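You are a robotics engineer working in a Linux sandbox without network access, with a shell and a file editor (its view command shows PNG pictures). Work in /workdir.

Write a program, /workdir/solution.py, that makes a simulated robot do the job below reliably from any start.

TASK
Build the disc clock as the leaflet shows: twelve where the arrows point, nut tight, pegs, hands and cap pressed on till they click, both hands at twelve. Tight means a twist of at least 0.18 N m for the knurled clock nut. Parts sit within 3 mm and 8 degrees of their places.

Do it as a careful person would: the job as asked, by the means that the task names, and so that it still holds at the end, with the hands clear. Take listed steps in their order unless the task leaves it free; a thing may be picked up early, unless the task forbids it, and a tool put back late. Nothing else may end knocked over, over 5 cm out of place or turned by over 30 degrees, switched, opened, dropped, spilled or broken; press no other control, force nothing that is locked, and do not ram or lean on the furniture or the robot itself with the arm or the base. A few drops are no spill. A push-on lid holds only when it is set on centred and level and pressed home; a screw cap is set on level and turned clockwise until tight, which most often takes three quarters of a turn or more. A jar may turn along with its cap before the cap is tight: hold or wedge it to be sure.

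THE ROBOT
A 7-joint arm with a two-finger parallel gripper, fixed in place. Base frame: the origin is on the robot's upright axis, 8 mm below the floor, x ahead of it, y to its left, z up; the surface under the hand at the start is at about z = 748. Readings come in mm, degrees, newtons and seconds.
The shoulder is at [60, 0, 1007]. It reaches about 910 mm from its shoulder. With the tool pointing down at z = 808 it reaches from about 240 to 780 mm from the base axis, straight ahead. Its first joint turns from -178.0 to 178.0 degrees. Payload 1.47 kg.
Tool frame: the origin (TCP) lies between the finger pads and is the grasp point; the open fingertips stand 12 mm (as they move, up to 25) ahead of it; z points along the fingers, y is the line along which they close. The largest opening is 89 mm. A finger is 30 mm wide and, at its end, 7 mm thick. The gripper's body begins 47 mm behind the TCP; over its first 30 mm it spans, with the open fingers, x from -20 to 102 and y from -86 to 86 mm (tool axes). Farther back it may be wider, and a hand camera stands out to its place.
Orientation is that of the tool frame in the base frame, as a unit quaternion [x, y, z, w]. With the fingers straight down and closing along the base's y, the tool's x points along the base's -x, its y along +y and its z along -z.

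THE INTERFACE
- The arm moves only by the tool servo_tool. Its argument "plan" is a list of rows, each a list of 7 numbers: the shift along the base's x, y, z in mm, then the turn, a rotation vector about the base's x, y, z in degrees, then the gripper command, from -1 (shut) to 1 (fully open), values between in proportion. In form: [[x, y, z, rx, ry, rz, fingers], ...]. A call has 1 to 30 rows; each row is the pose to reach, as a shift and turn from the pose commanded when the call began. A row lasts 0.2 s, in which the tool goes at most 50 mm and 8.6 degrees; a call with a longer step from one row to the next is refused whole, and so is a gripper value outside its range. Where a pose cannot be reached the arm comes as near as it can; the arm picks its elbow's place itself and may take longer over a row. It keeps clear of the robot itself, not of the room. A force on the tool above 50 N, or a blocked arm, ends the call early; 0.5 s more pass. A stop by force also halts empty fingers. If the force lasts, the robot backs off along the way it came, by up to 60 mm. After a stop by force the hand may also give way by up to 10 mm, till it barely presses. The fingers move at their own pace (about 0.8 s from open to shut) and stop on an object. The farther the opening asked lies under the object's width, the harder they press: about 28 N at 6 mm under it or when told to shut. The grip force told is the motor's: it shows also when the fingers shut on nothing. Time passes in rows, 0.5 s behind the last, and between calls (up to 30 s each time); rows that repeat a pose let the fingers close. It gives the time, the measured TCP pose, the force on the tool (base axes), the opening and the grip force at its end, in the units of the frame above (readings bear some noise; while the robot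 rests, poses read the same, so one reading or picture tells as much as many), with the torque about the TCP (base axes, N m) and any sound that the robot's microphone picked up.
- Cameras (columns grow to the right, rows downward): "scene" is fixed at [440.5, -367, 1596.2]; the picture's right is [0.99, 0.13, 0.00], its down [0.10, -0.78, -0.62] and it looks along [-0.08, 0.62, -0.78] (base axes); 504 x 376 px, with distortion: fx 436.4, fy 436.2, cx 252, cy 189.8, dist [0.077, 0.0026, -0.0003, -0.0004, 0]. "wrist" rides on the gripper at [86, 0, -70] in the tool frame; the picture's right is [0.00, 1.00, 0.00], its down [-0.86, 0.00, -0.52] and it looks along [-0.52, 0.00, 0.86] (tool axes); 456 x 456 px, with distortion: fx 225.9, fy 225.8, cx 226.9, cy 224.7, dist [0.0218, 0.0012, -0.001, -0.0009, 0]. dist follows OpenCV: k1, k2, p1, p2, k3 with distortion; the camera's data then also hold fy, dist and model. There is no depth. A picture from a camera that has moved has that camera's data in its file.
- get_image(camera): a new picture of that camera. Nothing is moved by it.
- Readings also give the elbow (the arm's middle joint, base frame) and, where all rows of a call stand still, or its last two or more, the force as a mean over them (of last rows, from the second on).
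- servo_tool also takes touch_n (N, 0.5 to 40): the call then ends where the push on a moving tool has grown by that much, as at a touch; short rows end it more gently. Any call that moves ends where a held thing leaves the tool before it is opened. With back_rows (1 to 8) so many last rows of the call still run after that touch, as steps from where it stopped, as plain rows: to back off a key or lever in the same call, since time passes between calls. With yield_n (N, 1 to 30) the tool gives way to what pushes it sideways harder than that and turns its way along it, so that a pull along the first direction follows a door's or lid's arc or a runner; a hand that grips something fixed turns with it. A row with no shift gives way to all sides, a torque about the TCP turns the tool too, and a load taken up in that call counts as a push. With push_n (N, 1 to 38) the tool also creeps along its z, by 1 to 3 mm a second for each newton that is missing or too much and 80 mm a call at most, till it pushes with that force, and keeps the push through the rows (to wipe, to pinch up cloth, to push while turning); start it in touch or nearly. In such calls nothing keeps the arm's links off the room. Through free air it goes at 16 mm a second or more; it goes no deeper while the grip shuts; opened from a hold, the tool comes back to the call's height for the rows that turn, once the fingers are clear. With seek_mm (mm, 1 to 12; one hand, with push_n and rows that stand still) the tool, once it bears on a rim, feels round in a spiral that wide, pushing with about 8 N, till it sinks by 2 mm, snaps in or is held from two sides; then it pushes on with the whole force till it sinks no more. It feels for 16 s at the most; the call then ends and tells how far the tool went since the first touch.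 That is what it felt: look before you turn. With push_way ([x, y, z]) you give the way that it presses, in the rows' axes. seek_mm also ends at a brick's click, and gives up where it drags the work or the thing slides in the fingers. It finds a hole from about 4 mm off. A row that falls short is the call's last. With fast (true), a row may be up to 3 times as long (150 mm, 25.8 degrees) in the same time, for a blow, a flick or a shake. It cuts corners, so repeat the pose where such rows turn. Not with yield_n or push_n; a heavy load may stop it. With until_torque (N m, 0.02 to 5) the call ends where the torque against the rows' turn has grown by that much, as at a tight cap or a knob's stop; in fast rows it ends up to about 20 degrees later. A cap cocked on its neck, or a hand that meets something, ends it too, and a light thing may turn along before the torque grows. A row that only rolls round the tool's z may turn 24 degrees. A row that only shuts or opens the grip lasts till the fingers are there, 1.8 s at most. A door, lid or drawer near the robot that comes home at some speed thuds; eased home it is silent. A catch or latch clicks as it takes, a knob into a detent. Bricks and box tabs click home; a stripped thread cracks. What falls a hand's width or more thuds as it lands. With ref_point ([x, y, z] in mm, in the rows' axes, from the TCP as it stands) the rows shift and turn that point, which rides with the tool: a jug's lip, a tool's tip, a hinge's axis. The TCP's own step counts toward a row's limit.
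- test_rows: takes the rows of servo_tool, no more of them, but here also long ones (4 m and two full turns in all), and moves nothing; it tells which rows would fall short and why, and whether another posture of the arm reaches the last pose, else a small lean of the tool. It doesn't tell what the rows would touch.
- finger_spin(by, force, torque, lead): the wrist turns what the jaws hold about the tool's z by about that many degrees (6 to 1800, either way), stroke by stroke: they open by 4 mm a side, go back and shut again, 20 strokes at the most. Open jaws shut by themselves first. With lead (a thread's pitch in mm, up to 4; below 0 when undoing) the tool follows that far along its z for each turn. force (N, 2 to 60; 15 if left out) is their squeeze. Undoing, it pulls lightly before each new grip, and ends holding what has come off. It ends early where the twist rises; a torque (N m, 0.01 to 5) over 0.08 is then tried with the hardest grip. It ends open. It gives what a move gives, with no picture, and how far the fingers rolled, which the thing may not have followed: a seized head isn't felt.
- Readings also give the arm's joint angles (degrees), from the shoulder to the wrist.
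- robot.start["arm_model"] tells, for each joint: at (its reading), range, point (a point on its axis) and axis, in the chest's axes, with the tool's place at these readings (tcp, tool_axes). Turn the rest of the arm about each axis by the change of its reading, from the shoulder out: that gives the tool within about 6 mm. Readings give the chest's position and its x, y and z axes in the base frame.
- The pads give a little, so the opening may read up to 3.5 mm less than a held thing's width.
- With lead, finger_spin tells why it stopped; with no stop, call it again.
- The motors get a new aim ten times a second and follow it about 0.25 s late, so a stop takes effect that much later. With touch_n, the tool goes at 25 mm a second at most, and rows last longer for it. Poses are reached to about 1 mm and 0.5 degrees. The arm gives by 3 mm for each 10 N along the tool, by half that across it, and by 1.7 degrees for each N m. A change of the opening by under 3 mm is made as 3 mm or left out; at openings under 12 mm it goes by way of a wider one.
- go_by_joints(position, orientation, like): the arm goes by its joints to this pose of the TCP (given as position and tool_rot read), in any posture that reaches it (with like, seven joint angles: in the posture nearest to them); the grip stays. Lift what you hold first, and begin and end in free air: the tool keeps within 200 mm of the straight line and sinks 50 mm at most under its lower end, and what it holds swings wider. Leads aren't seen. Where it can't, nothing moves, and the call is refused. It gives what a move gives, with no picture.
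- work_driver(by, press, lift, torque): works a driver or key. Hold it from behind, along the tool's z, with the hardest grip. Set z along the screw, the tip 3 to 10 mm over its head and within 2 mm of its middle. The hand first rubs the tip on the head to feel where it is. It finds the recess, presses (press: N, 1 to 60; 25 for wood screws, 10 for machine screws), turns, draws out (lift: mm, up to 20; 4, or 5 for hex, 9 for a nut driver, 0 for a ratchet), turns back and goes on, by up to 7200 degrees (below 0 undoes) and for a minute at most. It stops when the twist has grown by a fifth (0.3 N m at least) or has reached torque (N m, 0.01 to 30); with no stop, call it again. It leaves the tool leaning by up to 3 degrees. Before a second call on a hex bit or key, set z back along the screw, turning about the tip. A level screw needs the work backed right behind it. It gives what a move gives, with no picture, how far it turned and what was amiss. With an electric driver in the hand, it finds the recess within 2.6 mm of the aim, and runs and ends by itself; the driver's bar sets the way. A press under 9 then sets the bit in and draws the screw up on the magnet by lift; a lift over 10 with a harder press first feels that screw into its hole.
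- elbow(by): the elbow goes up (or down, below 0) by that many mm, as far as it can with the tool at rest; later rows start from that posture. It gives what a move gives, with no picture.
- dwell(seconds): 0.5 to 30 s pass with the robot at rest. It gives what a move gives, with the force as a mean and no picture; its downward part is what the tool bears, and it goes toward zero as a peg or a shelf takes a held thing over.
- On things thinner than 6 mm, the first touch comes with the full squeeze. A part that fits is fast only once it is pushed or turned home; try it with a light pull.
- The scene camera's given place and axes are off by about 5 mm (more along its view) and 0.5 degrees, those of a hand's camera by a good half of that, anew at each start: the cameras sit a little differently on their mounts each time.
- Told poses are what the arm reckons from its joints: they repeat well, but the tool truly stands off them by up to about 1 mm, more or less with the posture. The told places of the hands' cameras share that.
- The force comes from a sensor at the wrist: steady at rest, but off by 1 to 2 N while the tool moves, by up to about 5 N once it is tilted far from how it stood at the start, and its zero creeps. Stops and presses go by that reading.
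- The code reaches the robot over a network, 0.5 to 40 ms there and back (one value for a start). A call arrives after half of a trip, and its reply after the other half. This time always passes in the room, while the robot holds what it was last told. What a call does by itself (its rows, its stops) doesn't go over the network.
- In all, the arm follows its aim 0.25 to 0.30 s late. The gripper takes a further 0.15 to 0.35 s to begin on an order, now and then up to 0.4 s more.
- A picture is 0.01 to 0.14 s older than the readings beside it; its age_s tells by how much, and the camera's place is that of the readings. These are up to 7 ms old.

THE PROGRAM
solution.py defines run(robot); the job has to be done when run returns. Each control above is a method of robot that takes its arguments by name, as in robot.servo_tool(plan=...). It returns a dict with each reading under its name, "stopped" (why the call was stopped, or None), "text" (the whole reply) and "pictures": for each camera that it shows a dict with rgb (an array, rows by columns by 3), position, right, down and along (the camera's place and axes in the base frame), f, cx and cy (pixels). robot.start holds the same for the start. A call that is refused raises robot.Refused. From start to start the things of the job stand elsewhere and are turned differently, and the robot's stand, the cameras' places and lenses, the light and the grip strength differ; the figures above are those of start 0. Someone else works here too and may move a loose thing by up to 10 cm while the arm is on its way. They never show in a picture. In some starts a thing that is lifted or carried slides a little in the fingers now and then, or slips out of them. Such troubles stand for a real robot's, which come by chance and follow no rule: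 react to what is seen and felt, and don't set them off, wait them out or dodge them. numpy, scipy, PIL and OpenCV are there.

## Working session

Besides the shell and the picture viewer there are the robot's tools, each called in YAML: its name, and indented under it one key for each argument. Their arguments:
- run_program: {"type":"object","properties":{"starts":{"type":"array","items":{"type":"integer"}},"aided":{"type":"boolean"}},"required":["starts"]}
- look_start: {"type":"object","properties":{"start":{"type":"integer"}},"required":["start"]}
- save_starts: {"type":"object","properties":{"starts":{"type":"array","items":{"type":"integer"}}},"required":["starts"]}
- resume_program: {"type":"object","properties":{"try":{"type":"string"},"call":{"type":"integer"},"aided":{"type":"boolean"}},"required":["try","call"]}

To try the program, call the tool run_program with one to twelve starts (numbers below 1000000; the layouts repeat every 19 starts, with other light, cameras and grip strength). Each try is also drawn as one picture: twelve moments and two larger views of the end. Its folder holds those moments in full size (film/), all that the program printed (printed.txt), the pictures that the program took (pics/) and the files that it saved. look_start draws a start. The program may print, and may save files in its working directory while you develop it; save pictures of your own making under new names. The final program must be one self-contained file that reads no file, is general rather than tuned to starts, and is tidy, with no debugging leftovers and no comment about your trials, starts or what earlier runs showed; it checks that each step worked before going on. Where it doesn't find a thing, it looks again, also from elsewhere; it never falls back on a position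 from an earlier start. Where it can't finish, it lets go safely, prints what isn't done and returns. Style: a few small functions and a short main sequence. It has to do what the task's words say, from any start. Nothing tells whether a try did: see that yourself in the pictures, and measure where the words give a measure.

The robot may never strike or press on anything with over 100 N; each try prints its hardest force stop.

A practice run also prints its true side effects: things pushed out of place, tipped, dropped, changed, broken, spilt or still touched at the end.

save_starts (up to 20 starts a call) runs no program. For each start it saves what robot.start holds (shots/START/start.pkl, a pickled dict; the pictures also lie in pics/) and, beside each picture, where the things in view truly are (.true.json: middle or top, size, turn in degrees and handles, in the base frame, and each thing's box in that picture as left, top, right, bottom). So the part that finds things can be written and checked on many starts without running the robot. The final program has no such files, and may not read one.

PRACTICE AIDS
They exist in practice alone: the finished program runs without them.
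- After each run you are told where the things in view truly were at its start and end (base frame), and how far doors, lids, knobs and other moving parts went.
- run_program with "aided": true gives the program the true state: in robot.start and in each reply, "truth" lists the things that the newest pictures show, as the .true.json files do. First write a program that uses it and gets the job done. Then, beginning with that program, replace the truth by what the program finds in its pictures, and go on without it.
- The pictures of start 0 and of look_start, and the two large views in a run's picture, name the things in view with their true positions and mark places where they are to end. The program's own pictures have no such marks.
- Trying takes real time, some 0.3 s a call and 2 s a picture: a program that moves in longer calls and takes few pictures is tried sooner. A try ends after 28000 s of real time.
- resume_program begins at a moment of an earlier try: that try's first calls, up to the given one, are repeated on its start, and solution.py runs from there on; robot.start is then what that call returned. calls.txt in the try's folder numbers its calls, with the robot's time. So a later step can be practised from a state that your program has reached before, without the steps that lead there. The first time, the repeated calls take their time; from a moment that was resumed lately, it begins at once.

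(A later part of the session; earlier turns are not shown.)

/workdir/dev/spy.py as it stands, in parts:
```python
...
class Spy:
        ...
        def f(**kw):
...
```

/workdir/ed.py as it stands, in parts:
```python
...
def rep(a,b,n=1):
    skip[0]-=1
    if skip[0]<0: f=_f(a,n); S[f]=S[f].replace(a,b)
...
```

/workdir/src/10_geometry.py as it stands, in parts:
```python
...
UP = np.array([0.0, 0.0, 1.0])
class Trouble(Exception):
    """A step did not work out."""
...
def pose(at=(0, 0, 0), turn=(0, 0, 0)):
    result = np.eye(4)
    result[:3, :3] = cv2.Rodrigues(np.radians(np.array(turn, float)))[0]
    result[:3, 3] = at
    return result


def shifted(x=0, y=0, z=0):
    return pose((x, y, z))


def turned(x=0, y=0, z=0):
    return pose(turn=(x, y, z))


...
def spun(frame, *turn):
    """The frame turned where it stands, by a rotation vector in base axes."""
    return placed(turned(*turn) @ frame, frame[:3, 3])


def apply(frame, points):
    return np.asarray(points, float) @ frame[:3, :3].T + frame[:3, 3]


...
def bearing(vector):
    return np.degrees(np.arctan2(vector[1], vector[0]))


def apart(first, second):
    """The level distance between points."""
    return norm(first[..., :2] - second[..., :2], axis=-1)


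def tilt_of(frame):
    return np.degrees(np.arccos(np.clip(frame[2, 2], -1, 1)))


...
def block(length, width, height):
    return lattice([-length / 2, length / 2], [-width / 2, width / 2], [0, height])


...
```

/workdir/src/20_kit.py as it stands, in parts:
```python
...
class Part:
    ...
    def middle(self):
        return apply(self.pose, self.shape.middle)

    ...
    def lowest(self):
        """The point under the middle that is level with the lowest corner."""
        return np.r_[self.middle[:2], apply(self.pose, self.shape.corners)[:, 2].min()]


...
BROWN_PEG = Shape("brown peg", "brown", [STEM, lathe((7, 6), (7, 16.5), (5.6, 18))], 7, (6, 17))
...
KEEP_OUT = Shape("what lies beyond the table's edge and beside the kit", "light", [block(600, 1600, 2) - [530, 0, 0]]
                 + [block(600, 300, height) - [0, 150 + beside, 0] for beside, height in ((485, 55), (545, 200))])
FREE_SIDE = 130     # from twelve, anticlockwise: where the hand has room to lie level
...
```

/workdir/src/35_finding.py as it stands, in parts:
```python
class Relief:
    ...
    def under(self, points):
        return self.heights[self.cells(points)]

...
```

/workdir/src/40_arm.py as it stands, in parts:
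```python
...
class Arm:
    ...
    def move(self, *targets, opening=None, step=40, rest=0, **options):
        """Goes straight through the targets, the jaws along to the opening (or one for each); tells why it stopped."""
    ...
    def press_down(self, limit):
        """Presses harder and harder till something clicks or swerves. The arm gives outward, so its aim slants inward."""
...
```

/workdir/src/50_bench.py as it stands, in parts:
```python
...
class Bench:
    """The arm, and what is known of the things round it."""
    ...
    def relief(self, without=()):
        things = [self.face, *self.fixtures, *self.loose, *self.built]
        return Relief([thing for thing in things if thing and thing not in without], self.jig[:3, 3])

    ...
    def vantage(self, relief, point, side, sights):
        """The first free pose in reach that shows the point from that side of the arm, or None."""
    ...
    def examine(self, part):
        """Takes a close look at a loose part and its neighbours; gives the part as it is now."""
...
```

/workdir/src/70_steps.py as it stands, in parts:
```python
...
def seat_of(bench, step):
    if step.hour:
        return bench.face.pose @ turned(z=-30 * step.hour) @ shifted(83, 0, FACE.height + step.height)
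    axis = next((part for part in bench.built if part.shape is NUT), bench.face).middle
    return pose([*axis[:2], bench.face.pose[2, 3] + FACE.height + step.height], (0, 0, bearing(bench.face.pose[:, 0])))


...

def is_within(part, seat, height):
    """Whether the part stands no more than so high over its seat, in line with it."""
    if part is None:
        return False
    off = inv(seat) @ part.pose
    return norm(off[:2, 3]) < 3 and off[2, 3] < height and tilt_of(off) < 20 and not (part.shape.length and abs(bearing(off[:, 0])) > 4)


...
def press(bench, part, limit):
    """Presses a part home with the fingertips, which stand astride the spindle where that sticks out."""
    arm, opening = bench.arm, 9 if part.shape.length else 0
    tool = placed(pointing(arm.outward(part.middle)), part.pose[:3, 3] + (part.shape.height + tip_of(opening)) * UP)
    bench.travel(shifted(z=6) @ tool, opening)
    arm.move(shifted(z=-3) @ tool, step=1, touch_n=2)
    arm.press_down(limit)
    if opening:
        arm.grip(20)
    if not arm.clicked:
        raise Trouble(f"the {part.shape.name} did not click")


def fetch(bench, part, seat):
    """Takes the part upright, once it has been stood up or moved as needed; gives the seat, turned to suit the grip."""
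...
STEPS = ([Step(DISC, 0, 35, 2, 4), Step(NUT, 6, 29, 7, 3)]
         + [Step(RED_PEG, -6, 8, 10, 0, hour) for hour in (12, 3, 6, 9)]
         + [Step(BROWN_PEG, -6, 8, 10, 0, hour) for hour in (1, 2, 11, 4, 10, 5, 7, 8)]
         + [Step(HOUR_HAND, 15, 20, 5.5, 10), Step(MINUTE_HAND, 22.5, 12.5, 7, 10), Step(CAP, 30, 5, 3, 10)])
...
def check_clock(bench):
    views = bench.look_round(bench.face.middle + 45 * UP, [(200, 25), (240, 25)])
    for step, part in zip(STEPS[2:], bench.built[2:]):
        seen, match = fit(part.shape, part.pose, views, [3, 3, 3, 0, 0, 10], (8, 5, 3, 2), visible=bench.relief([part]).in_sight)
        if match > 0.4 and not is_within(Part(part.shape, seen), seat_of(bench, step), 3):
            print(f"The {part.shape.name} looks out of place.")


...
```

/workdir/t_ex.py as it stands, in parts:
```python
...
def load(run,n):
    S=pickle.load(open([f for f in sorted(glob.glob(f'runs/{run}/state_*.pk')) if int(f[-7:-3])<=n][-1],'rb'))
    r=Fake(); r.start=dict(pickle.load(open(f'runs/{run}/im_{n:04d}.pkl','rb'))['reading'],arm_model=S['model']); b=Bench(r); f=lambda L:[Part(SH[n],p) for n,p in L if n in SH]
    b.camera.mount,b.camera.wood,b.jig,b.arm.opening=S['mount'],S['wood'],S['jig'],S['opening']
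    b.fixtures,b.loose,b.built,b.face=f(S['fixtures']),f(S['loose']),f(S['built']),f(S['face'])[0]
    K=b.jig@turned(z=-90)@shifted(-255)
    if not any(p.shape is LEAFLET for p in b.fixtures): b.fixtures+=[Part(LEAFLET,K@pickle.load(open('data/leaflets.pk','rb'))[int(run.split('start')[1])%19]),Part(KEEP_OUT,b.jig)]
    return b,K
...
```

View /workdir/v/a.png

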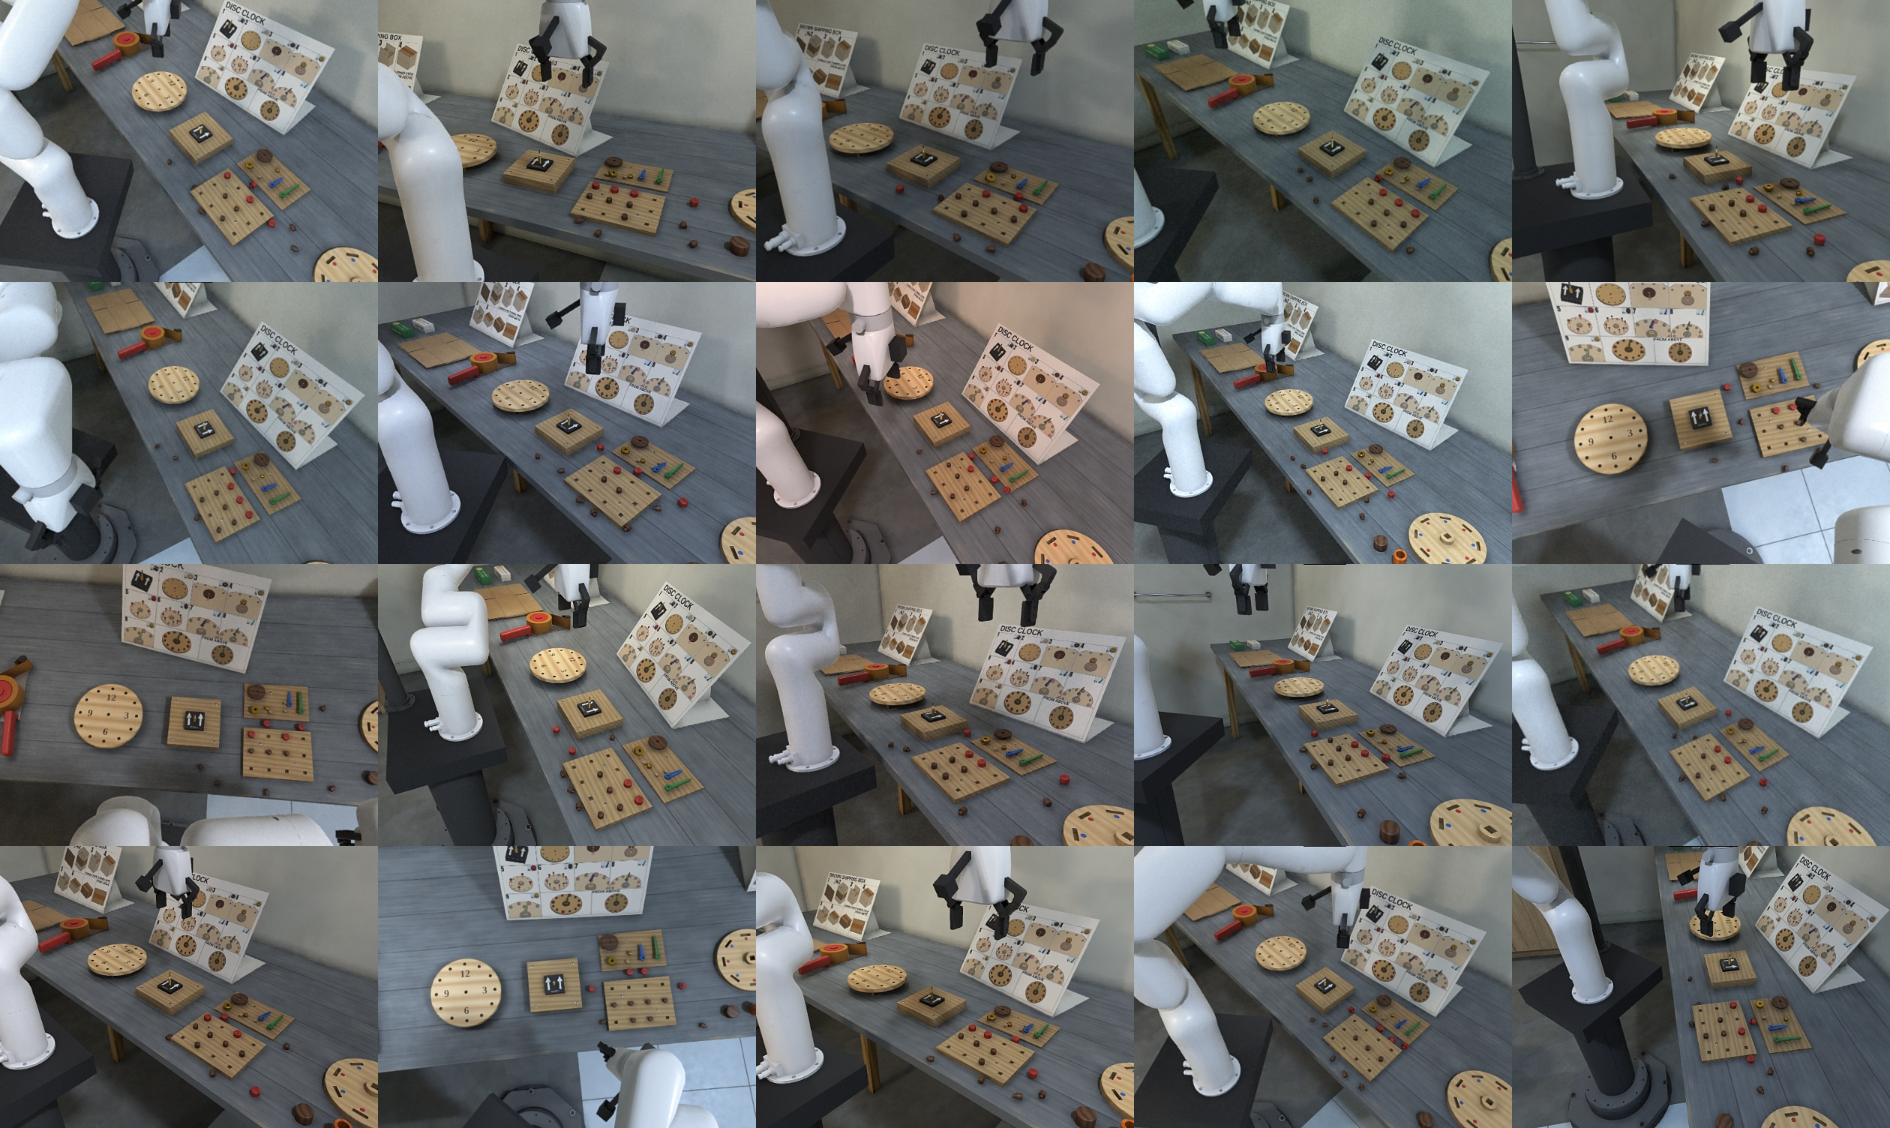

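```bash
cd /workdir && cat t_fz2.py; cat ed.py | head -40; ./S 059_start175 1040 1246 150 | grep -v 'go_by\|fit \|best_fit' | head -150
```

```text
exec(open('t_fuzz.py').read().replace('rng.choice([0,0,180])','rng.choice([0,0,180,180,90])'))
def _tr(b,t,o=None): b.arm.reading=dict(b.arm.reading,position=t[:3,3],tool_rot=Rotation.from_matrix(t[:3,:3]).as_quat())
Bench.travel=_tr
def _mv(a,t,**k): a.reading=dict(a.reading,position=t[:3,3],tool_rot=Rotation.from_matrix(t[:3,:3]).as_quat())
Arm.move=_mv; _n=nudge
def nudge(b,p):
    r=_n(b,p); TR.append(f'nudge{apply(K,p.middle).round().astype(int)}' if r else 'nonudge'); return r
for s in map(int,sys.argv[1:]):
    b=setup(s); L=list(b.loose)
    for n in range(101,133,2):
        try: p,seat,o=case(b,L,s,n)
        except Exception as e: continue
        t0=time.time()
        try: fetch(b,p,seat); print('ok',o,*TR,f'{time.time()-t0:.0f}s',flush=True)
        except Trouble as e: print('FAIL',o,*TR,e,f'{time.time()-t0:.0f}s',flush=True)
        b.held=None
# transactional edits: nothing is written unless the whole script succeeds
import glob,atexit,sys
S={f:open(f).read() for f in sorted(glob.glob('src/*.py'))}; ok=[True]; skip=[int(sys.argv[1]) if len(sys.argv)>1 else 0]
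def _h(t,v,tb): ok[0]=False; print('EDIT FAILED line',tb.tb_lineno,t.__name__,str(v)[:200])
sys.excepthook=_h
def _f(a,n=1):
    hits=[f for f in S if a in S[f]]; assert len(hits)==1 and S[hits[0]].count(a)==n,(a,hits); return hits[0]
def rep(a,b,n=1):
    skip[0]-=1
    if skip[0]<0: f=_f(a,n); S[f]=S[f].replace(a,b)
def between(a,b,new):
    skip[0]-=1
    if skip[0]>=0: return
    f=_f(a); s=S[f]; i=s.index(a); j=s.find(b,i+1) if b else -1
    if b and j<0: print('note: to end of file for',a[:30])
    S[f]=s[:i]+new+(s[j:] if j>=0 else '')
@atexit.register
def _w():
    if ok[0]:
        for f in S: open(f,'w').write(S[f])
examined minute hand [571.8 59.3 17.2] t0 y90 m0.82 im 1046
#1047 servo {plan: 3} t1746 [586.2 61.4 66.8] F [-0.4 0.2 0.6] w 27.7 
#1049 servo {plan: 9, touch_n: 5} t1752 [572.1 59.5 39.2] F [-0.4 0. 0.8] w 27.7 
#1050 servo {plan: 3} t1754 [572.1 59.6 39.4] F [-0.3 0. 1. ] w 16.0 
picked sc1.00 o12 lean0 w16.0 at [-0.4 -0. 22.1] 
#1051 servo {plan: 2} t1755 [571.8 58.3 64.6] F [-0.5 -0.2 0.6] w 16.0 
#1060 servo {plan: 13, touch_n: 3} t1765 [255.7 1. 105.7] F [-0.4 -0.8 1.1] w 16.0 stopped in row 7: touch
#1061 servo {plan: 7, push_n: 10, yield_n: 1} t1767 [255.7 2.1 104.6] F [-1. -1.3 9.7] w 16.0 
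#1062 servo {plan: 7, push_n: 1, yield_n: 1} t1769 [255.7 -0.7 104.3] F [-0.2 0.2 0.7] w 16.0 
 slide (10,) [255.6 1.8 78.9] 
#1063 servo {plan: 2} t1770 [255.7 -0.4 108.6] F [-0.2 -0.2 0.6] w 16.0 
#1065 servo {plan: 11, touch_n: 3} t1772 [255.6 2.1 104.7] F [-0.3 0.1 0.6] w 16.0 stopped in row 5: touch
#1066 servo {plan: 7, push_n: 10, yield_n: 1} t1774 [255.8 2.7 103.7] F [-1. -1. 9.9] w 16.0 
#1067 servo {plan: 7, push_n: 1, yield_n: 1} t1776 [255.8 0.9 103.1] F [-0.4 0. 0.9] w 16.0 
 slide (10,) [255.7 2.5 78. ] 
#1068 servo {plan: 2} t1777 [255.5 0.7 107.5] F [-0.2 0. 0.7] w 16.0 
#1070 servo {plan: 10, touch_n: 3} t1779 [255.8 0.7 103.2] F [-0.5 0.1 0.8] w 16.0 stopped in row 6: touch
#1071 servo {plan: 7, push_n: 10, yield_n: 1} t1781 [255.8 0.5 93.4] F [-0.8 -2.4 8.7] w 15.6 
#1072 servo {plan: 7, push_n: 1, yield_n: 1} t1783 [255.4 -0.3 93.8] F [-0.7 0.5 0.9] w 15.6 
 slide (10,) [255.8 0.2 67.7] 
#1073 servo {plan: 3} t1785 [255.4 -0.3 93.8] F [-0.5 -0.1 1. ] w 23.8 
let go minute hand [255.3 -0.7 71.6] t0 y90 m1.00 
#1074 servo {plan: 2} t1786 [255.5 -0.2 118.4] F [-0.3 -0.3 0.8] w 23.8 
#1075 servo {plan: 3} t1788 [255.5 -0.1 118.6] F [-0.3 -0.2 0.7] w 88.9 
on spindle minute hand [255.7 -0.8 73.8] t6 y99 m0.74
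!!! TROUBLE the minute hand did not stay in line with its seat call 1081
on spindle minute hand [255.8 -0.7 73.7] t6 y99 m0.75
#1088 servo {plan: 3} t1804 [235.1 -3.3 130.2] F [-0.6 0. 0.6] w 28.1 
#1090 servo {plan: 10, touch_n: 5} t1809 [256.1 -0.3 96.3] F [-0.3 0.1 0.9] w 28.1 
#1091 servo {plan: 3} t1811 [255.9 -0.4 96.3] F [-1.4 -0.1 0.8] w 16.0 
picked sc1.01 o12 lean0 w16.0 at [-0.2 -0. 22.5] 
#1092 servo {plan: 2} t1812 [256.2 -0.4 121.4] F [-0.5 0.1 0.9] w 16.0 
#1096 servo {plan: 13, touch_n: 3} t1815 [256.8 0.6 105.9] F [-0.5 0. 1. ] w 16.0 stopped in row 6: touch
#1097 servo {plan: 7, push_n: 10, yield_n: 1} t1817 [256.9 1.7 105.6] F [-1. -0.7 9.9] w 16.0 
#1098 servo {plan: 7, push_n: 1, yield_n: 1} t1819 [256.9 -0.2 105.4] F [-0.7 0. 0.8] w 16.0 
 slide (10,) [256.9 1.7 79.5] 
#1099 servo {plan: 2} t1820 [256.9 0.1 109.7] F [-0.5 -0.1 0.6] w 16.0 
#1101 servo {plan: 12, touch_n: 3} t1822 [256.4 1.4 105.5] F [-0.5 -0.1 1.1] w 16.0 stopped in row 5: touch
#1102 servo {plan: 7, push_n: 10, yield_n: 1} t1824 [256.5 2.5 104.3] F [-1. -0.7 9.6] w 16.0 
#1103 servo {plan: 7, push_n: 1, yield_n: 1} t1826 [256.2 0.8 104.1] F [-0.6 0.1 0.9] w 16.0 
 slide (10,) [256.5 2.5 78.2] 
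#1104 servo {plan: 2} t1827 [256.4 0.5 108.6] F [-0.4 0.1 0.8] w 16.0 
#1106 servo {plan: 11, touch_n: 3} t1830 [256.3 0.2 104.9] F [-0.9 0.2 1.3] w 16.0 stopped in row 5: touch
#1107 servo {plan: 7, push_n: 10, yield_n: 1} t1832 [256.3 1.6 103.4] F [-1.2 -0.8 10.3] w 16.0 
#1108 servo {plan: 7, push_n: 1, yield_n: 1} t1834 [255.7 0.8 102.1] F [-1.2 -0.5 0.6] w 16.0 
 slide (10,) [256.3 1.6 77.3] 
#1109 servo {plan: 2} t1834 [255.7 0.9 107. ] F [-0.3 0. 0.8] w 16.0 
#1111 servo {plan: 10, touch_n: 3} t1837 [255.4 0.5 100.4] F [-0.6 0.2 1.2] w 15.6 stopped in row 7: touch
#1112 servo {plan: 7, push_n: 10, yield_n: 1} t1839 [255.6 1.2 97.7] F [ 0.1 -2.6 11.2] w 15.6 
#1113 servo {plan: 7, push_n: 1, yield_n: 1} t1841 [255.5 0.2 98. ] F [-0.6 0.3 1.2] w 15.6 
 slide (10,) [255.7 1.1 71.6] 
#1114 servo {plan: 3} t1843 [255.5 0.3 98. ] F [-0.5 -0.1 0.8] w 23.8 
let go minute hand [255.6 -0. 75.4] t0 y90 m1.00 
#1115 servo {plan: 3} t1845 [255.5 0.2 97.9] F [-0.5 -0.1 0.8] w 88.9 
on spindle minute hand [255.7 -1. 73.6] t5 y98 m0.74
!!! TROUBLE the minute hand did not stay in line with its seat call 1121
on spindle minute hand [255.6 -0.9 73.6] t6 y98 m0.73
#1128 servo {plan: 3} t1861 [234.6 -3.5 130.1] F [-0.3 0. 0.9] w 28.1 
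#1130 servo {plan: 10, touch_n: 5} t1866 [255.2 -0.1 96.1] F [-0.5 -0.1 0.9] w 28.1 
#1131 servo {plan: 3} t1868 [255.2 -0.1 96.2] F [-0.3 0. 0.9] w 16.0 
picked sc1.01 o12 lean0 w16.0 at [-0.7 0. 22.6] 
#1132 servo {plan: 2} t1869 [255.1 -1. 121.2] F [-0.3 -0.1 0.6] w 16.0 
#1136 servo {plan: 13, touch_n: 3} t1873 [256.4 1. 105.2] F [-0.7 -0.2 1.1] w 16.0 stopped in row 8: touch
#1137 servo {plan: 7, push_n: 10, yield_n: 1} t1875 [256.1 1.9 104.5] F [-1.2 -0.9 9.9] w 16.0 
#1138 servo {plan: 7, push_n: 1, yield_n: 1} t1877 [255.7 0.3 104.4] F [-0.7 0.5 1.4] w 16.0 
 slide (10,) [256.2 1.3 78.4] 
#1139 servo {plan: 2} t1878 [255.6 0.3 108.6] F [-0.5 0.2 0.6] w 16.0 
#1141 servo {plan: 11, touch_n: 3} t1880 [256.5 2.1 104.4] F [-0.4 -0.2 0.9] w 16.0 stopped in row 5: touch
#1142 servo {plan: 7, push_n: 10, yield_n: 1} t1882 [256.2 2.7 103.7] F [-0.9 -1.1 9.9] w 16.0 
#1143 servo {plan: 7, push_n: 1, yield_n: 1} t1884 [255.6 0.7 104.2] F [-0.5 0.6 1.3] w 16.0 
 slide (10,) [256.2 2.1 77.6] 
#1144 servo {plan: 2} t1885 [255.6 0.9 108.3] F [-0.5 0. 0.6] w 16.0 
#1146 servo {plan: 10, touch_n: 3} t1888 [256.3 0.8 104.1] F [-1.5 1.1 1.2] w 16.0 stopped in row 6: touch
#1147 servo {plan: 7, push_n: 10, yield_n: 1} t1890 [255.5 0.9 100. ] F [-3.3 0.3 3.5] w 16.0 
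#1148 servo {plan: 7, push_n: 1, yield_n: 1} t1892 [255.3 1. 100.1] F [-0.4 0.3 0.9] w 16.0 
 slide (10,) [255.4 -0. 73.9] 
#1149 servo {plan: 3} t1893 [255.3 1. 100.1] F [-0.4 0. 0.8] w 24.2 
let go minute hand [255.3 0.1 77.5] t0 y90 m1.00 
#1150 servo {plan: 3} t1895 [255.3 1. 100.1] F [-0.4 -0.1 0.8] w 88.9 
on spindle minute hand [255.8 -0.7 73.8] t6 y94 m0.70
#1157 servo {plan: 3} t1906 [276.5 -4. 130.4] F [-0.4 0.1 1. ] w 9.4 
#1159 servo {plan: 4} t1910 [256.1 -0.8 108.5] F [-0.4 0. 1.1] w 9.4 
#1160 servo {plan: 10, touch_n: 2} t1912 [256.2 -0.5 101.8] F [-0.5 0. 1.5] w 9.4 stopped in row 9: touch
#1161 servo {plan: 6, push_n: 4} t1914 [255.8 -0.6 101.8] F [0. 0.9 3.6] w 9.4 
#1162 servo {plan: 6, push_n: 7} t1915 [256.2 -0.7 101.6] F [-0.7 0.4 7.1] w 9.4 
#1163 servo {plan: 6, push_n: 10} t1917 [256.2 -0.1 101.6] F [-1. -0.6 9.5] w 9.4 
#1164 servo {plan: 6, push_n: 13} t1919 [256.2 -0.1 101.5] F [-0.7 -0.8 13.2] w 9.4 
#1165 servo {plan: 6, push_n: 16} t1921 [256.1 -0. 101.3] F [-0. -0.8 16.6] w 9.4 
#1166 servo {plan: 6, push_n: 19} t1922 [256.2 0.3 101.4] F [-0. -2.5 20.8] w 9.4 
#1167 servo {plan: 6, push_n: 22} t1924 [256.2 -0.2 100.3] F [-1.3 -2.3 24.4] w 9.8 heard: snap
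#1168 servo {plan: 9, push_n: 1} t1926 [256.4 -0.4 101.4] F [-0.4 0. 0.8] w 9.4 
 press 22 CLICK [ 0.2 0.2 -0.4] 
#1169 servo {plan: 3} t1928 [256.4 -0.3 100.2] F [-0.4 0.1 0.8] w 20.3 
=== mount [(cap, 0)] call 1169 cpu 65 real 2469
#1170 servo {plan: 3} t1930 [256.4 -0.3 100.2] F [-0.4 0.1 0.8] w 88.9 
on spindle None
examined cap [487.7 108.9 9.5] t0 y118 m0.81 im 1182
#1183 servo {plan: 3} t1950 [504.4 95.7 64.6] F [-0.6 0. 0.9] w 25.4 
#1185 servo {plan: 10, touch_n: 5} t1955 [487.6 109. 31.9] F [-0.5 0.2 0.9] w 25.0 
#1186 servo {plan: 3} t1957 [487.6 108.9 31.8] F [-0.5 0.2 0.9] w 12.9 
picked sc1.00 o12 lean0 w12.9 at [ 0.1 -0. 22.3] 
#1187 servo {plan: 2} t1958 [487.4 108.5 56.6] F [-0.4 0. 0.8] w 12.9 
#1195 servo {plan: 8, touch_n: 3} t1966 [255.7 0.5 103.4] F [-0.3 0. 1.2] w 12.9 stopped in row 8: touch
#1196 servo {plan: 7, push_n: 10, yield_n: 1} t1968 [255.6 0.9 103.2] F [-0.8 -0.8 10.1] w 12.9 
#1197 servo {plan: 7, push_n: 1, yield_n: 1} t1970 [255.8 0.1 103.4] F [-0.3 0.3 1. ] w 12.9 
 slide (10,) [255.5 1.1 76.9] 
#1198 servo {plan: 3} t1971 [255.8 -0. 103.4] F [-0.3 0.2 0.8] w 20.7 
let go cap [255.7 0.1 81.1] t0 y150 m1.00 
#1199 servo {plan: 3} t1974 [255.8 -0. 103.4] F [-0.2 0.2 0.8] w 88.9 
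on spindle cap [255.6 -0.2 81.5] t0 y94 m0.70
#1206 servo {plan: 3} t1984 [275.9 -4.7 136.2] F [-0.6 0.1 0.8] w 0.0 
#1208 servo {plan: 4} t1988 [255.6 -0.7 117.7] F [-0.3 0.1 0.9] w 0.0 
#1209 servo {plan: 9, touch_n: 2} t1990 [255.5 -0. 111.7] F [-0.6 0. 1.5] w 0.0 stopped in row 8: touch
#1210 servo {plan: 6, push_n: 4} t1992 [255.4 -0.2 111.6] F [-1.6 -0.1 5.5] w 0.0 
#1211 servo {plan: 6, push_n: 7} t1994 [255.2 -0. 111.5] F [-0.2 0. 7.1] w 0.0 
#1212 servo {plan: 6, push_n: 10} t1996 [255.3 -0. 111.5] F [-0.6 -0.1 10.4] w 0.0 
#1213 servo {plan: 6, push_n: 13} t1998 [255.3 0.2 111.4] F [-0.8 -1.9 14.7] w 0.0 
#1214 servo {plan: 6, push_n: 16} t1999 [255.2 0.3 111.3] F [-0.1 -1.3 16.2] w 0.0 
#1215 servo {plan: 6, push_n: 19} t2001 [255.4 0.3 111.2] F [-1.3 -1.5 21.4] w 0.0 
#1216 servo {plan: 6, push_n: 22} t2003 [255.4 0.5 111.2] F [-1.4 -2.4 23.6] w 0.0 
#1217 servo {plan: 9, push_n: 1} t2005 [255.5 0.1 112. ] F [-0.6 0. 0.8] w 0.0 
 press 22 [0. 0.1 0.3] 
!!! TROUBLE the cap did not click call 1217
#1218 servo {plan: 2} t2006 [255.6 -0.7 137.2] F [-0.3 0.1 1. ] w 0.0 
#1219 servo {plan: 3} t2008 [255.5 -0.6 137.1] F [-0.4 0.1 0.9] w 88.9 
on spindle cap [255.5 0.4 81.7] t0 y91 m0.71
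#1226 servo {plan: 3} t2019 [234.1 -4. 136.7] F [-0.2 0.1 0.9] w 0.0 
#1228 servo {plan: 4} t2023 [255.2 0.6 118. ] F [-0.3 0.2 0.8] w 0.0 
#1229 servo {plan: 10, touch_n: 2} t2025 [255.4 0.7 111.7] F [-0.4 0.1 1.4] w 0.0 stopped in row 10: touch
#1230 servo {plan: 6, push_n: 4} t2027 [255.3 0.7 111.6] F [-0.1 -0.1 5.6] w 0.0 
#1231 servo {plan: 6, push_n: 7} t2029 [255.6 0.5 111.5] F [-1.3 0.7 7.2] w 0.0 
#1232 servo {plan: 6, push_n: 10} t2030 [255.8 0.7 111.5] F [-0.7 0.9 8.8] w 0.0 
#1233 servo {plan: 6, push_n: 13} t2032 [255.7 1. 111.4] F [-0.9 -0.7 13.2] w 0.0 
#1234 servo {plan: 6, push_n: 16} t2034 [255.2 1.2 111.2] F [-0. -1.1 17. ] w 0.0 
#1235 servo {plan: 6, push_n: 19} t2036 [255.4 1.1 111.2] F [-1. -0.7 19.8] w 0.0 
#1236 servo {plan: 6, push_n: 22} t2037 [255.4 1.1 111.1] F [-1.1 -2.4 24. ] w 0.0 
#1237 servo {plan: 6, push_n: 25} t2039 [255.2 0.8 110.2] F [-0.7 -3.8 28.7] w 0.0 heard: snap
#1238 servo {plan: 9, push_n: 1} t2042 [255.7 0.5 111.5] F [-0.3 0.1 1. ] w 0.0 
 press 25 CLICK [ 0.3 -0.2 -0.2] 
#1239 servo {plan: 2} t2042 [255.6 0.1 136.7] F [-0.4 0.1 0.9] w 0.0 
#1240 servo {plan: 3} t2045 [255.3 0.2 137.1] F [-0.4 0.2 0.9] w 88.9 
END call 1246 cpu 68 real 2602
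```

```bash
cd /workdir && for r in runs/041* runs/046* runs/056* runs/057* runs/059*; do echo -n "${r#runs/} "; grep '^on spindle .*hand\|fit check_clock .*hand' $r/log.txt | sed 's/on spindle \(.\)[a-z]* hand \[[^]]*\] t\([0-9]*\) y\([-0-9]*\) m.*/\1:t\2y\3/; s/ fit check_clock \(.\)[a-z]* hand \[[^]]*\] */END\1/; s/\[ *-\?0\. *-\?0\. *//; s/\]//; s/ m0.*//; s/m0\..*//' | tr '\n' ' '; echo; done; cat src/40_arm.py
```

```text
041_start100 h:t8y90 m:t6y89 ENDh0.7 ENDm 
041_start101 h:t8y77 h:t8y77 h:t9y89 m:t7y92 ENDh0.6 ENDm2. 
041_start102 
041_start103 
041_start104 h:t7y89 m:t6y90 ENDh1.2 ENDm1. 
041_start105 h:t7y86 m:t6y89 ENDh-2.5 ENDm-0.9 
041_start106 h:t7y88 m:t6y88 ENDh-0.6 ENDm 
041_start107 m:t7y91 ENDh ENDm1. 
046_start108 h:t7y90 m:t6y89 ENDh ENDm-0.9 
046_start109 
046_start110 h:t7y86 m:t6y92 ENDh-3.6 ENDm3. 
046_start111 
046_start112 
046_start113 h:t8y88 m:t5y91 ENDh ENDm1.4 
046_start114 
046_start115 h:t8y91 m:t5y99 m:t6y99 m:t6y92 ENDh0.9 ENDm2.2 
046_start116 h:t9y88 m:t6y88 ENDh-0.6 ENDm 
046_start117 m:t5y79 m:t5y79 m:t6y91 ENDh2.9 ENDm2.4 
046_start118 h:t8y86 m:t6y90 ENDh-0.6 ENDm1.5 
056_start119 m:t6y92 ENDh ENDm2.6 
056_start120 h:t9y92 m:t6y90 ENDh ENDm-1.1 
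057_start121 h:t7y90 m:t6y92 ENDh1.4 ENDm3.7 
057_start122 h:t8y93 h:t7y93 h:t8y87 m:t6y94 m:t6y94 m:t7y90 ENDh ENDm1.9 
057_start123 h:t8y89 m:t6y91 ENDh ENDm 
057_start124 h:t9y92 m:t6y90 ENDh1.9 ENDm 
057_start125 h:t9y90 m:t6y88 ENDh ENDm 
057_start126 h:t8y90 m:t6y89 ENDh0.6 ENDm-0.7 
057_start127 m:t6y90 ENDh-1.8 ENDm-1. 
057_start128 h:t8y88 m:t9y83 m:t9y83 ENDh1.6 END 
057_start129 h:t7y93 m:t6y91 ENDh1.1 ENDm2.3 
057_start130 h:t8y91 m:t6y93 ENDh1.4 ENDm3.3 
059_start169 
059_start170 m:t6y89 ENDh ENDm 
059_start171 m:t6y91 ENDh1.3 ENDm3.1 
059_start172 h:t8y88 m:t6y89 ENDh-1.1 ENDm 
059_start173 h:t7y94 m:t8y94 ENDh3.1 ENDm5.1 
059_start174 h:t8y91 ENDh1.1 ENDm1.5 
059_start175 h:t7y91 m:t6y99 m:t6y99 m:t5y98 m:t6y98 m:t6y94 ENDh ENDm4.1 
# ---------------------------------------------------------------- the arm

WIDEST = 89
AIM_STEPS = np.array([1, 1, 1, 0.5, 0.5, 0.5])      # the arm takes its aim in such steps


def tip_of(opening):
    """How far the fingertips stand ahead of the TCP."""
    return np.sqrt(55 ** 2 - (opening / 2 - 9) ** 2) - 30


def pointing(yaw, lean=0):
    """Fingers down, the camera on the side given by yaw; lean swings the fingers toward that side."""
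    return turned(z=yaw) @ turned(y=-lean) @ turned(x=180)


class Arm:
    def __init__(self, robot):
        self.robot, self.reading, self.opening, self.clicked = robot, robot.start, WIDEST, False
        self.model = {key: np.array(value) for key, value in robot.start["arm_model"].items()}
        points = np.vstack([self.model["point"], self.model["tcp"]]) + robot.start["chest position"]
        self.shoulder, self.links = points[0], np.diff(points, axis=0)

    @property
    def pose(self):
        return pose(self.reading["position"], Rotation.from_quat(self.reading["tool_rot"]).as_rotvec(degrees=True))

    @property
    def joints(self):
        return np.array(self.reading["joint angles"])

    def chain(self, joints):
        """The joints' places and axes, and the tool's pose."""
        turn, points, axes = np.eye(3), [self.shoulder], []
        for axis, link, angle in zip(self.model["axis"], self.links, np.radians(joints - self.model["at"])):
            axes.append(turn @ axis)
            turn = turn @ cv2.Rodrigues(axis * angle)[0]
            points.append(points[-1] + turn @ link)
        tool = pose(points.pop())
        tool[:3, :3] = turn @ self.model["tool_axes"].T
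        return np.array(points), np.array(axes), tool

    def solve(self, target, joints, margin=15):
        """A posture near the given one, and with the same third joint, that reaches the target; or None."""
        low, high = (self.model["range"] + [margin, -margin]).T
        high[3] += 9        # the elbow has to fold nearly as far as it can
        errors = []
        while len(errors) < 6 or errors[-1] < 0.9 * errors[-3]:
            points, axes, tool = self.chain(joints)
            error = np.r_[(target - tool)[:3, 3] / 300, cv2.Rodrigues(target[:3, :3] @ tool[:3, :3].T)[0][:, 0]]
            errors.append(norm(error))
            if errors[-1] < 0.002:
                return joints
            slopes = np.vstack([np.cross(axes, tool[:3, 3] - points).T / 300, axes.T]) * (np.arange(7) != 2)
            step = np.degrees(slopes.T @ np.linalg.solve(slopes @ slopes.T + 0.001 * np.eye(6), error))
            joints = np.clip(joints + step / max(1, abs(step).max() / 30), low, high)
        return None

    def posture(self, target):
        """A handy posture that reaches the target, or None. A level hand needs the wrist, or the elbow too, turned out."""
        outward = self.outward(apply(target, -250 * UP))
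        across = np.sin(np.radians(bearing(target[:, 2]) - outward)) * norm(target[:2, 2])
        for elbow in (0, 30, 50)[:3 if abs(across) > 0.5 else 1]:
            elbow = elbow * np.sign(across) + 1.4 * (outward - np.clip(outward, -95, 95))
            guess = np.array([outward - elbow, 35, elbow, 115, 80 * across, 50 + 40 * abs(across), 0])
            rest = inv(self.chain(guess)[2]) @ target
            guess[6] = np.clip(bearing([rest[0, 0] + rest[1, 1], rest[1, 0] - rest[0, 1]]), -150, 150)
            joints = self.solve(target, guess)
            if joints is not None and (abs(joints[[0, 4, 5]]) < [109, 115, 122]).all():
                return joints
        return None

    def outward(self, point):
        return bearing(point - self.shoulder)

    def call(self, control, **arguments):
        try:
            self.reading = getattr(self.robot, control)(**arguments)
        except self.robot.Refused as refusal:
            raise Trouble(f"the arm refused a move: {refusal}") from refusal
        self.clicked |= "heard: snap" in self.reading["text"]
        return self.reading["stopped"]

    def move(self, *targets, opening=None, step=40, rest=0, **options):
        """Goes straight through the targets, the jaws along to the opening (or one for each); tells why it stopped."""
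        start = self.pose
        path = [(start, self.opening)]
        for target, width in zip(targets, np.broadcast_to(self.opening if opening is None else opening, len(targets))):
            origin, before = path[-1]
            way = step_between(origin, target)
            count = int(max(norm(way[:3]) / step, norm(way[3:]) / 7)) + 1
            path += [(pose(way[:3] * share) @ spun(origin, *way[3:] * share), before + (width - before) * share)
                     for share in np.arange(1, count + 1) / count]
        plan = np.array([[*step_between(start, target), 2 * width / WIDEST - 1] for target, width in path[1:] + path[-1:] * rest])
        plan[:, :6] = np.round(plan[:, :6] / AIM_STEPS) * AIM_STEPS
        self.opening, stopped = path[-1][1], None
        while len(plan) and not stopped:
            stopped = self.call("servo_tool", plan=plan[:30].tolist(), **options)
            plan = plan[30:] - np.r_[plan[:30][-1, :6], 0]
        return stopped

    def jump(self, target, joints, splits=3):
        """Goes by the joints; a way that is refused is taken in halves."""
        try:
            return self.call("go_by_joints", position=target[:3, 3].tolist(), like=joints.tolist(),
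                             orientation=Rotation.from_matrix(target[:3, :3]).as_quat().tolist())
        except Trouble:
            if not splits:
                return self.move(target, step=25, rest=3)
        midway = (self.joints + joints) / 2
        return self.jump(self.chain(midway)[2], midway, splits - 1) or self.jump(target, joints, splits - 1)

    def hop(self, target, joints, stride):
        """Goes by the joints, a stride at a time: over a long way the arm would choose a course of its own."""
        count = int(2 * norm((self.chain((self.joints + joints) / 2)[2] - target)[:3, 3]) / stride) + 1
        for posture in np.linspace(self.joints, joints, count + 1)[1:-1]:
            stopped = self.jump(self.chain(posture)[2], posture)
            if stopped:
                return stopped
        return self.jump(target, joints)

    def grip(self, opening):
        self.move(self.pose, opening=opening, rest=2)
        return self.reading["width"]

    def bear(self, idle, least, most=np.inf):
        """Steps down or up till the tool bears with a load in that range; gives the sideways force."""
        for _ in range(12):
            force = np.subtract(self.reading["wrist_force"], idle)
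            if self.clicked or least < force[2] < most or self.move(shifted(z=1 if force[2] > least else -1) @ self.pose, rest=2):
                break
        return force[:2]

    def slide_down(self, target, force):
        """Pushes a held part down while it finds its own way, then eases off; gives the deepest pose."""
        self.move(target, step=1.5, rest=1, touch_n=3)
        self.move(self.pose, rest=6, push_n=force, push_way=[0, 0, -1], yield_n=1)
        deepest = self.pose
        self.move(self.pose, rest=6, push_n=1, push_way=[0, 0, -1], yield_n=1)
        return deepest

    def press_down(self, limit):
        """Presses harder and harder till something clicks or swerves. The arm gives outward, so its aim slants inward."""
        start = self.pose[:3, 3]
        way = apply(turned(z=self.outward(start)) @ turned(y=17), -UP).tolist()
        for force in range(4, limit + 1, 3):
            stopped = self.move(self.pose, rest=5, push_n=force, push_way=way)
            if stopped or self.clicked or apart(self.pose[:3, 3], start) > 3.5:
                break
        self.move(self.pose, rest=8, push_n=1, push_way=way)
```

```bash
cd /workdir && cat > /tmp/e1.py <<'E'
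from ed import *
rep('''                 + [block(600, 300, height) - [0, 150 + beside, 0] for beside, height in ((485, 55), (545, 200))])''',
'''                 + [block(600, 300, height) + [ahead, -150 - beside, 0]
                    for ahead, beside, height in ((0, 485, 32), (0, 535, 60), (400, 545, 200), (0, 680, 230))])''')
rep('''def is_within(part, seat, height):''','''def is_within(part, seat, height, turn=4):''')
rep('''abs(bearing(off[:, 0])) > 4)''','''abs(bearing(off[:, 0])) > turn)''')
rep('''seat_of(bench, step), 3):''','''seat_of(bench, step), 3, 8):''')
rep('''    """Presses a part home with the fingertips, which stand astride the spindle where that sticks out."""''',
'''    """Presses a part home with the fingertips. On a hand they stand astride the spindle and first turn it to twelve."""''')
rep('''    arm.press_down(limit)
''','''    if opening:
        arm.move(spun(arm.pose, 0, 0, bearing((inv(part.pose) @ bench.face.pose)[:, 0])), rest=2)
    arm.press_down(limit)
''')
E
PYTHONPATH=. python /tmp/e1.py; grep -n -A4 'def spun\|def bearing' src/10_geometry.py; cat t_fuzz.py; cat t_common.py | head -20
```

```text
48:def spun(frame, *turn):
49-    """The frame turned where it stands, by a rotation vector in base axes."""
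50-    return placed(turned(*turn) @ frame, frame[:3, 3])
51-
52-
--
63:def bearing(vector):
64-    return np.degrees(np.arctan2(vector[1], vector[0]))
65-
66-
67-def apart(first, second):
exec(open('t_common.py').read())
class Fake: pass
def pick(bench,part,grasp):
    global G; G=grasp; bench.loose.remove(part); bench.held=Part(part.shape,inv(grasp.tool)@part.pose); TR.append(f'sc{grasp.score:.2f}')
def set_down(bench,place):
    sh=bench.held.shape; bench.held=None; t=tilt_of(place)
    if sh.length or sh in (DISC,NUT):
        if t<80: place=placed(turned(z=bearing(place[:,0])),place[:3,3])
    elif 60<t<130: h=np.cross(place[:3,2],UP); place=spun(place,*h/norm(h)*(t-90))
    p=Part(sh,place); p.pose=shifted(z=bench.relief().under(p.middle)-p.lowest[2])@p.pose; bench.loose.append(p); TR.append(f'->{apply(K,p.middle).round().astype(int)}t{tilt_of(p.pose):.0f}'); return p
Bench.examine=lambda b,p:p
def setup(s):
    global K
    r=Fake(); r.start=pickle.load(open(f'shots/{s}/start.pkl','rb')); b=Bench(r); K=inv(kitframe(s))
    cam,face,fx,rel=world(s); b.camera=cam; b.jig=fx[0].pose; b.fixtures=fx+[Part(RAILS,face@shifted(z=-25))]; b.face=Part(FACE,face)
    b.take_stock(views(cam,s,'zone'),fx[2].pose[:3,3],330); b.face=Part(FACE,b.jig@shifted(z=30.7)); return b
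def case(b,L,s,n):
    global TR
    rng=np.random.default_rng([s,n]); k=rng.integers(17); b.loose=list(L); b.built=[]; TR=[]
    for step in STEPS[:k+1]:
        seat=seat_of(b,step); part=choose(b,step.shape,seat,0); b.loose.remove(part)
        if step is not STEPS[k]: b.built.append(Part(step.shape,seat))
    rel=b.relief(); sh=step.shape
    while 1:
        u=rng.random(); c=part.middle*u+seat[:3,3]*(1-u)+rng.normal(0,25,3) if n%2 else part.middle+rng.uniform(-70,70,3)
        att=turned(z=rng.uniform(0,360))@(turned(x=rng.choice([0,0,180])) if sh.length else turned() if sh in (DISC,NUT) else turned(y=rng.choice([90,90,90,180,0 if sh is CAP else 90])))
        p=Part(sh,placed(att,c)); pts=apply(p.pose,sh.points); h=rel.under(pts); kk=apply(K,p.middle)
        if np.ptp(h)==0 and h[0]<rel.table+50 and kk[1]>-190: break
    p.pose=shifted(z=h[0]-p.lowest[2])@p.pose; b.loose.append(p)
    return p,seat,f'{s}/{n} step{k} {sh.name} {apply(K,p.middle).round().astype(int)} t{tilt_of(p.pose):.0f} y{bearing((K@p.pose)[:,0 if sh.length else 2]):.0f}'
if sys.argv[0]=='t_fuzz.py':
  for s in map(int,sys.argv[1:]):
    b=setup(s); L=list(b.loose)
    for n in range(16):
        p,seat,o=case(b,L,s,n); t0=time.time()
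        try: fetch(b,p,seat); print('ok',o,*TR,f'{time.time()-t0:.0f}s',flush=True)
        except Trouble as e: print('FAIL',o,*TR,e,f'{time.time()-t0:.0f}s',flush=True)
import os; os.environ["OMP_NUM_THREADS"]=os.environ["OPENBLAS_NUM_THREADS"]="1"
import glob,pickle,time,sys
for f in sorted(glob.glob('src/*.py')): exec(compile(open(f).read(),f,'exec'))
np.set_printoptions(suppress=True,linewidth=200,precision=2)
CAL=pickle.load(open('cal0.pkl','rb'))
def replies(s,pat=''): return [pickle.load(open(f,'rb')) for f in sorted(glob.glob(f'data/{s}/*{pat}.pkl'))]
TC=np.eye(4); TC[:3,:3]=np.array([[0,1,0],[-.8559,0,-.5171],[-.5171,0,.8559]]).T; TC[:3,3]=[86,-.6,-70.1]
def mkview(cam,p,w=89):
    v=View(cam,p); T=v.told@inv(TC); tip=np.sqrt(55**2-(w/2-9)**2)-30
    return View(cam,p,[apply(T,np.vstack([lattice([-16,16],[s*w/2,s*(w/2+7)],tip),lattice([-16,16],[s*w/2,s*(w/2+45)],-45)])) for s in (-1,1)]+[apply(T,lattice([-20,24],[-60,60],[-47,-70]))])
def views(cam,s,pat=''): return [mkview(cam,r['pictures']['wrist']) for r in replies(s,pat)]
def kitframe(s): x=CAL[s]; return pose(x[:3]-[0,0,40],(0,0,x[3]))
def truth(s):
    T={}
    for r in replies(s):
        for t in r['truth']: T[(t['name'],tuple(t['centre']))]=t
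    return list(T.values())
def draw(view,items,centre=None,half=40,sc=3,colour=None):
    im=view.lens['rgb'][:,:,::-1] if colour is None else np.dstack([(view.likeness(colour)*127+128).astype('u1')]*3)
    im=cv2.resize(im,None,fx=sc,fy=sc,interpolation=cv2.INTER_CUBIC)
```

```bash
cd /workdir && cat > t_fz3.py <<'E'
# planner fuzz from run states: pegs near the keep-out boundary
exec(open('t_ex.py').read())
def pick(bench,part,grasp):
    bench.loose.remove(part); bench.held=Part(part.shape,inv(grasp.tool)@part.pose); TR.append(f'sc{grasp.score:.2f}')
def set_down(bench,place):
    sh=bench.held.shape; bench.held=None; t=tilt_of(place)
    if 60<t<130: h=np.cross(place[:3,2],UP); place=spun(place,*h/norm(h)*(t-90))
    p=Part(sh,place); p.pose=shifted(z=bench.relief().under(p.middle)-p.lowest[2])@p.pose; bench.loose.append(p); TR.append(f'->{apply(inv(K),p.middle).round().astype(int)}t{tilt_of(p.pose):.0f}'); return p
def _ex(b,p):
    rel=b.relief(); n=sum(b.vantage(rel,np.r_[p.middle[:2],rel.under(p.middle)],s,((160, 42), (190, 38), (230, 30))) is not None for s in range(-140,141,20))
    if n<3: raise Trouble('unseen')
    return p
Bench.examine=_ex
def _tr(b,t,o=None): b.arm.reading=dict(b.arm.reading,position=t[:3,3],tool_rot=Rotation.from_matrix(t[:3,:3]).as_quat())
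Bench.travel=_tr
def _mv(a,t,**k): a.reading=dict(a.reading,position=t[:3,3],tool_rot=Rotation.from_matrix(t[:3,:3]).as_quat())
Arm.move=_mv
for run in sys.argv[1:]:
    n0=[n for n in sorted(int(f[-8:-4]) for f in glob.glob(f'runs/{run}/im_*.pkl')) if n>400][0]
    rng=np.random.default_rng(1)
    for k in range(8):
        b,K=load(run,n0); TR=[]
        x,y,yaw=(735.5,-145,-20) if k==0 else (rng.uniform(705,742),rng.uniform(-190,100),rng.uniform(0,360))
        p=Part(BROWN_PEG,K@shifted(x,y,7)@turned(z=yaw)@turned(y=90)@pose(-BROWN_PEG.middle)); b.loose.append(p)
        try: fetch(b,b.examine(p),seat_of(b,STEPS[13])); r='ok'
        except Trouble as e: r=f'FAIL {e}'
        print(run,round(x),round(y),round(yaw),'d',round(apart(p.middle,b.arm.shoulder)),*TR,r,flush=True)
E
python t_fz3.py 059_start169 059_start170 & python t_fz3.py 059_start174 059_start175; wait
```

```text
059_start169 736 -145 -20 d 609 sc-0.04 ->[654 -50   7]t90 sc1.09 ->[202  33  57]t0 sc1.16 ok
059_start174 736 -145 -20 d 715 sc-0.04 ->[104 -95   7]t90 sc1.09 ->[279 -42  58]t0 sc1.16 ok
059_start174 724 86 52 d 855 FAIL the brown peg cannot be taken where it lies
059_start169 724 86 52 d 726 sc0.91 ->[656 -61   7]t90 sc1.08 ->[202  33  57]t0 sc1.16 ok
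059_start174 740 -100 152 d 744 FAIL the brown peg cannot be taken where it lies
059_start169 740 -100 152 d 633 FAIL the brown peg cannot be taken where it lies
059_start174 736 -71 198 d 758 FAIL the brown peg cannot be taken where it lies
059_start169 736 -71 198 d 643 sc-0.04 ->[676 -51   7]t90 sc1.08 ->[202  33  57]t0 sc1.16 ok
059_start174 706 29 194 d 802 sc0.32 ->[120 -88   7]t90 sc1.07 ->[279 -42  58]t0 sc1.16 ok
059_start169 706 29 194 d 675 sc1.01 ->[202  33  57]t0 sc1.16 ok
059_start169 717 39 109 d 690 sc0.10 ->[210 -43  57]t0 sc1.16 ok
059_start169 722 -151 145 d 594 sc0.51 ->[210 -43  57]t0 sc1.16 ok
059_start174 717 39 109 d 817 sc-0.45 ->[ 113 -101    7]t90 sc1.08 ->[279 -42  58]t0 sc1.16 ok
059_start169 713 -114 270 d 602 sc0.88 ->[202  33  57]t0 sc1.16 ok
059_start174 722 -151 145 d 700 sc0.48 ->[211 -43  58]t0 sc1.16 ok
059_start174 713 -114 270 d 714 sc0.88 ->[279 -42  58]t0 sc1.16 ok
059_start170 736 -145 -20 d 537 sc-0.04 ->[663 -99   7]t90 sc1.09 ->[338  -1  68]t0 sc1.16 ok
059_start175 736 -145 -20 d 522 sc-0.04 ->[643  31   7]t90 sc1.09 ->[288  52  57]t0 sc1.16 ok
059_start170 724 86 52 d 686 sc0.91 ->[655   0   7]t90 sc1.09 ->[338  -1  68]t0 sc1.16 ok
059_start175 724 86 52 d 634 sc0.94 ->[646  19   7]t90 sc1.09 ->[288  52  57]t0 sc1.16 ok
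059_start170 740 -100 152 d 567 FAIL the brown peg cannot be taken where it lies
059_start175 740 -100 152 d 544 FAIL the brown peg cannot be taken where it lies
059_start170 736 -71 198 d 582 sc0.26 ->[685 -59   7]t90 sc1.09 ->[338  -1  68]t0 sc1.16 ok
059_start175 736 -71 198 d 553 sc-0.04 ->[666  29   7]t90 sc1.08 ->[288  52  57]t0 sc1.16 ok
059_start170 706 29 194 d 631 sc1.02 ->[338  -1  68]t0 sc1.16 ok
059_start175 706 29 194 d 584 sc1.01 ->[288  52  57]t0 sc1.16 ok
059_start175 717 39 109 d 599 sc0.20 ->[210 -43  57]t0 sc1.15 ok
059_start175 722 -151 145 d 507 sc0.47 ->[210 -43  57]t0 sc1.15 ok
059_start170 717 39 109 d 646 sc1.39 ->[676 -12   7]t90 sc1.09 ->[338  -1  68]t0 sc1.16 ok
059_start175 713 -114 270 d 513 sc0.58 ->[288  52  57]t0 sc1.16 ok
059_start170 722 -151 145 d 522 sc0.51 ->[211 -43  57]t0 sc1.16 ok
059_start170 713 -114 270 d 537 sc0.87 ->[338  -1  68]t0 sc1.16 ok
```

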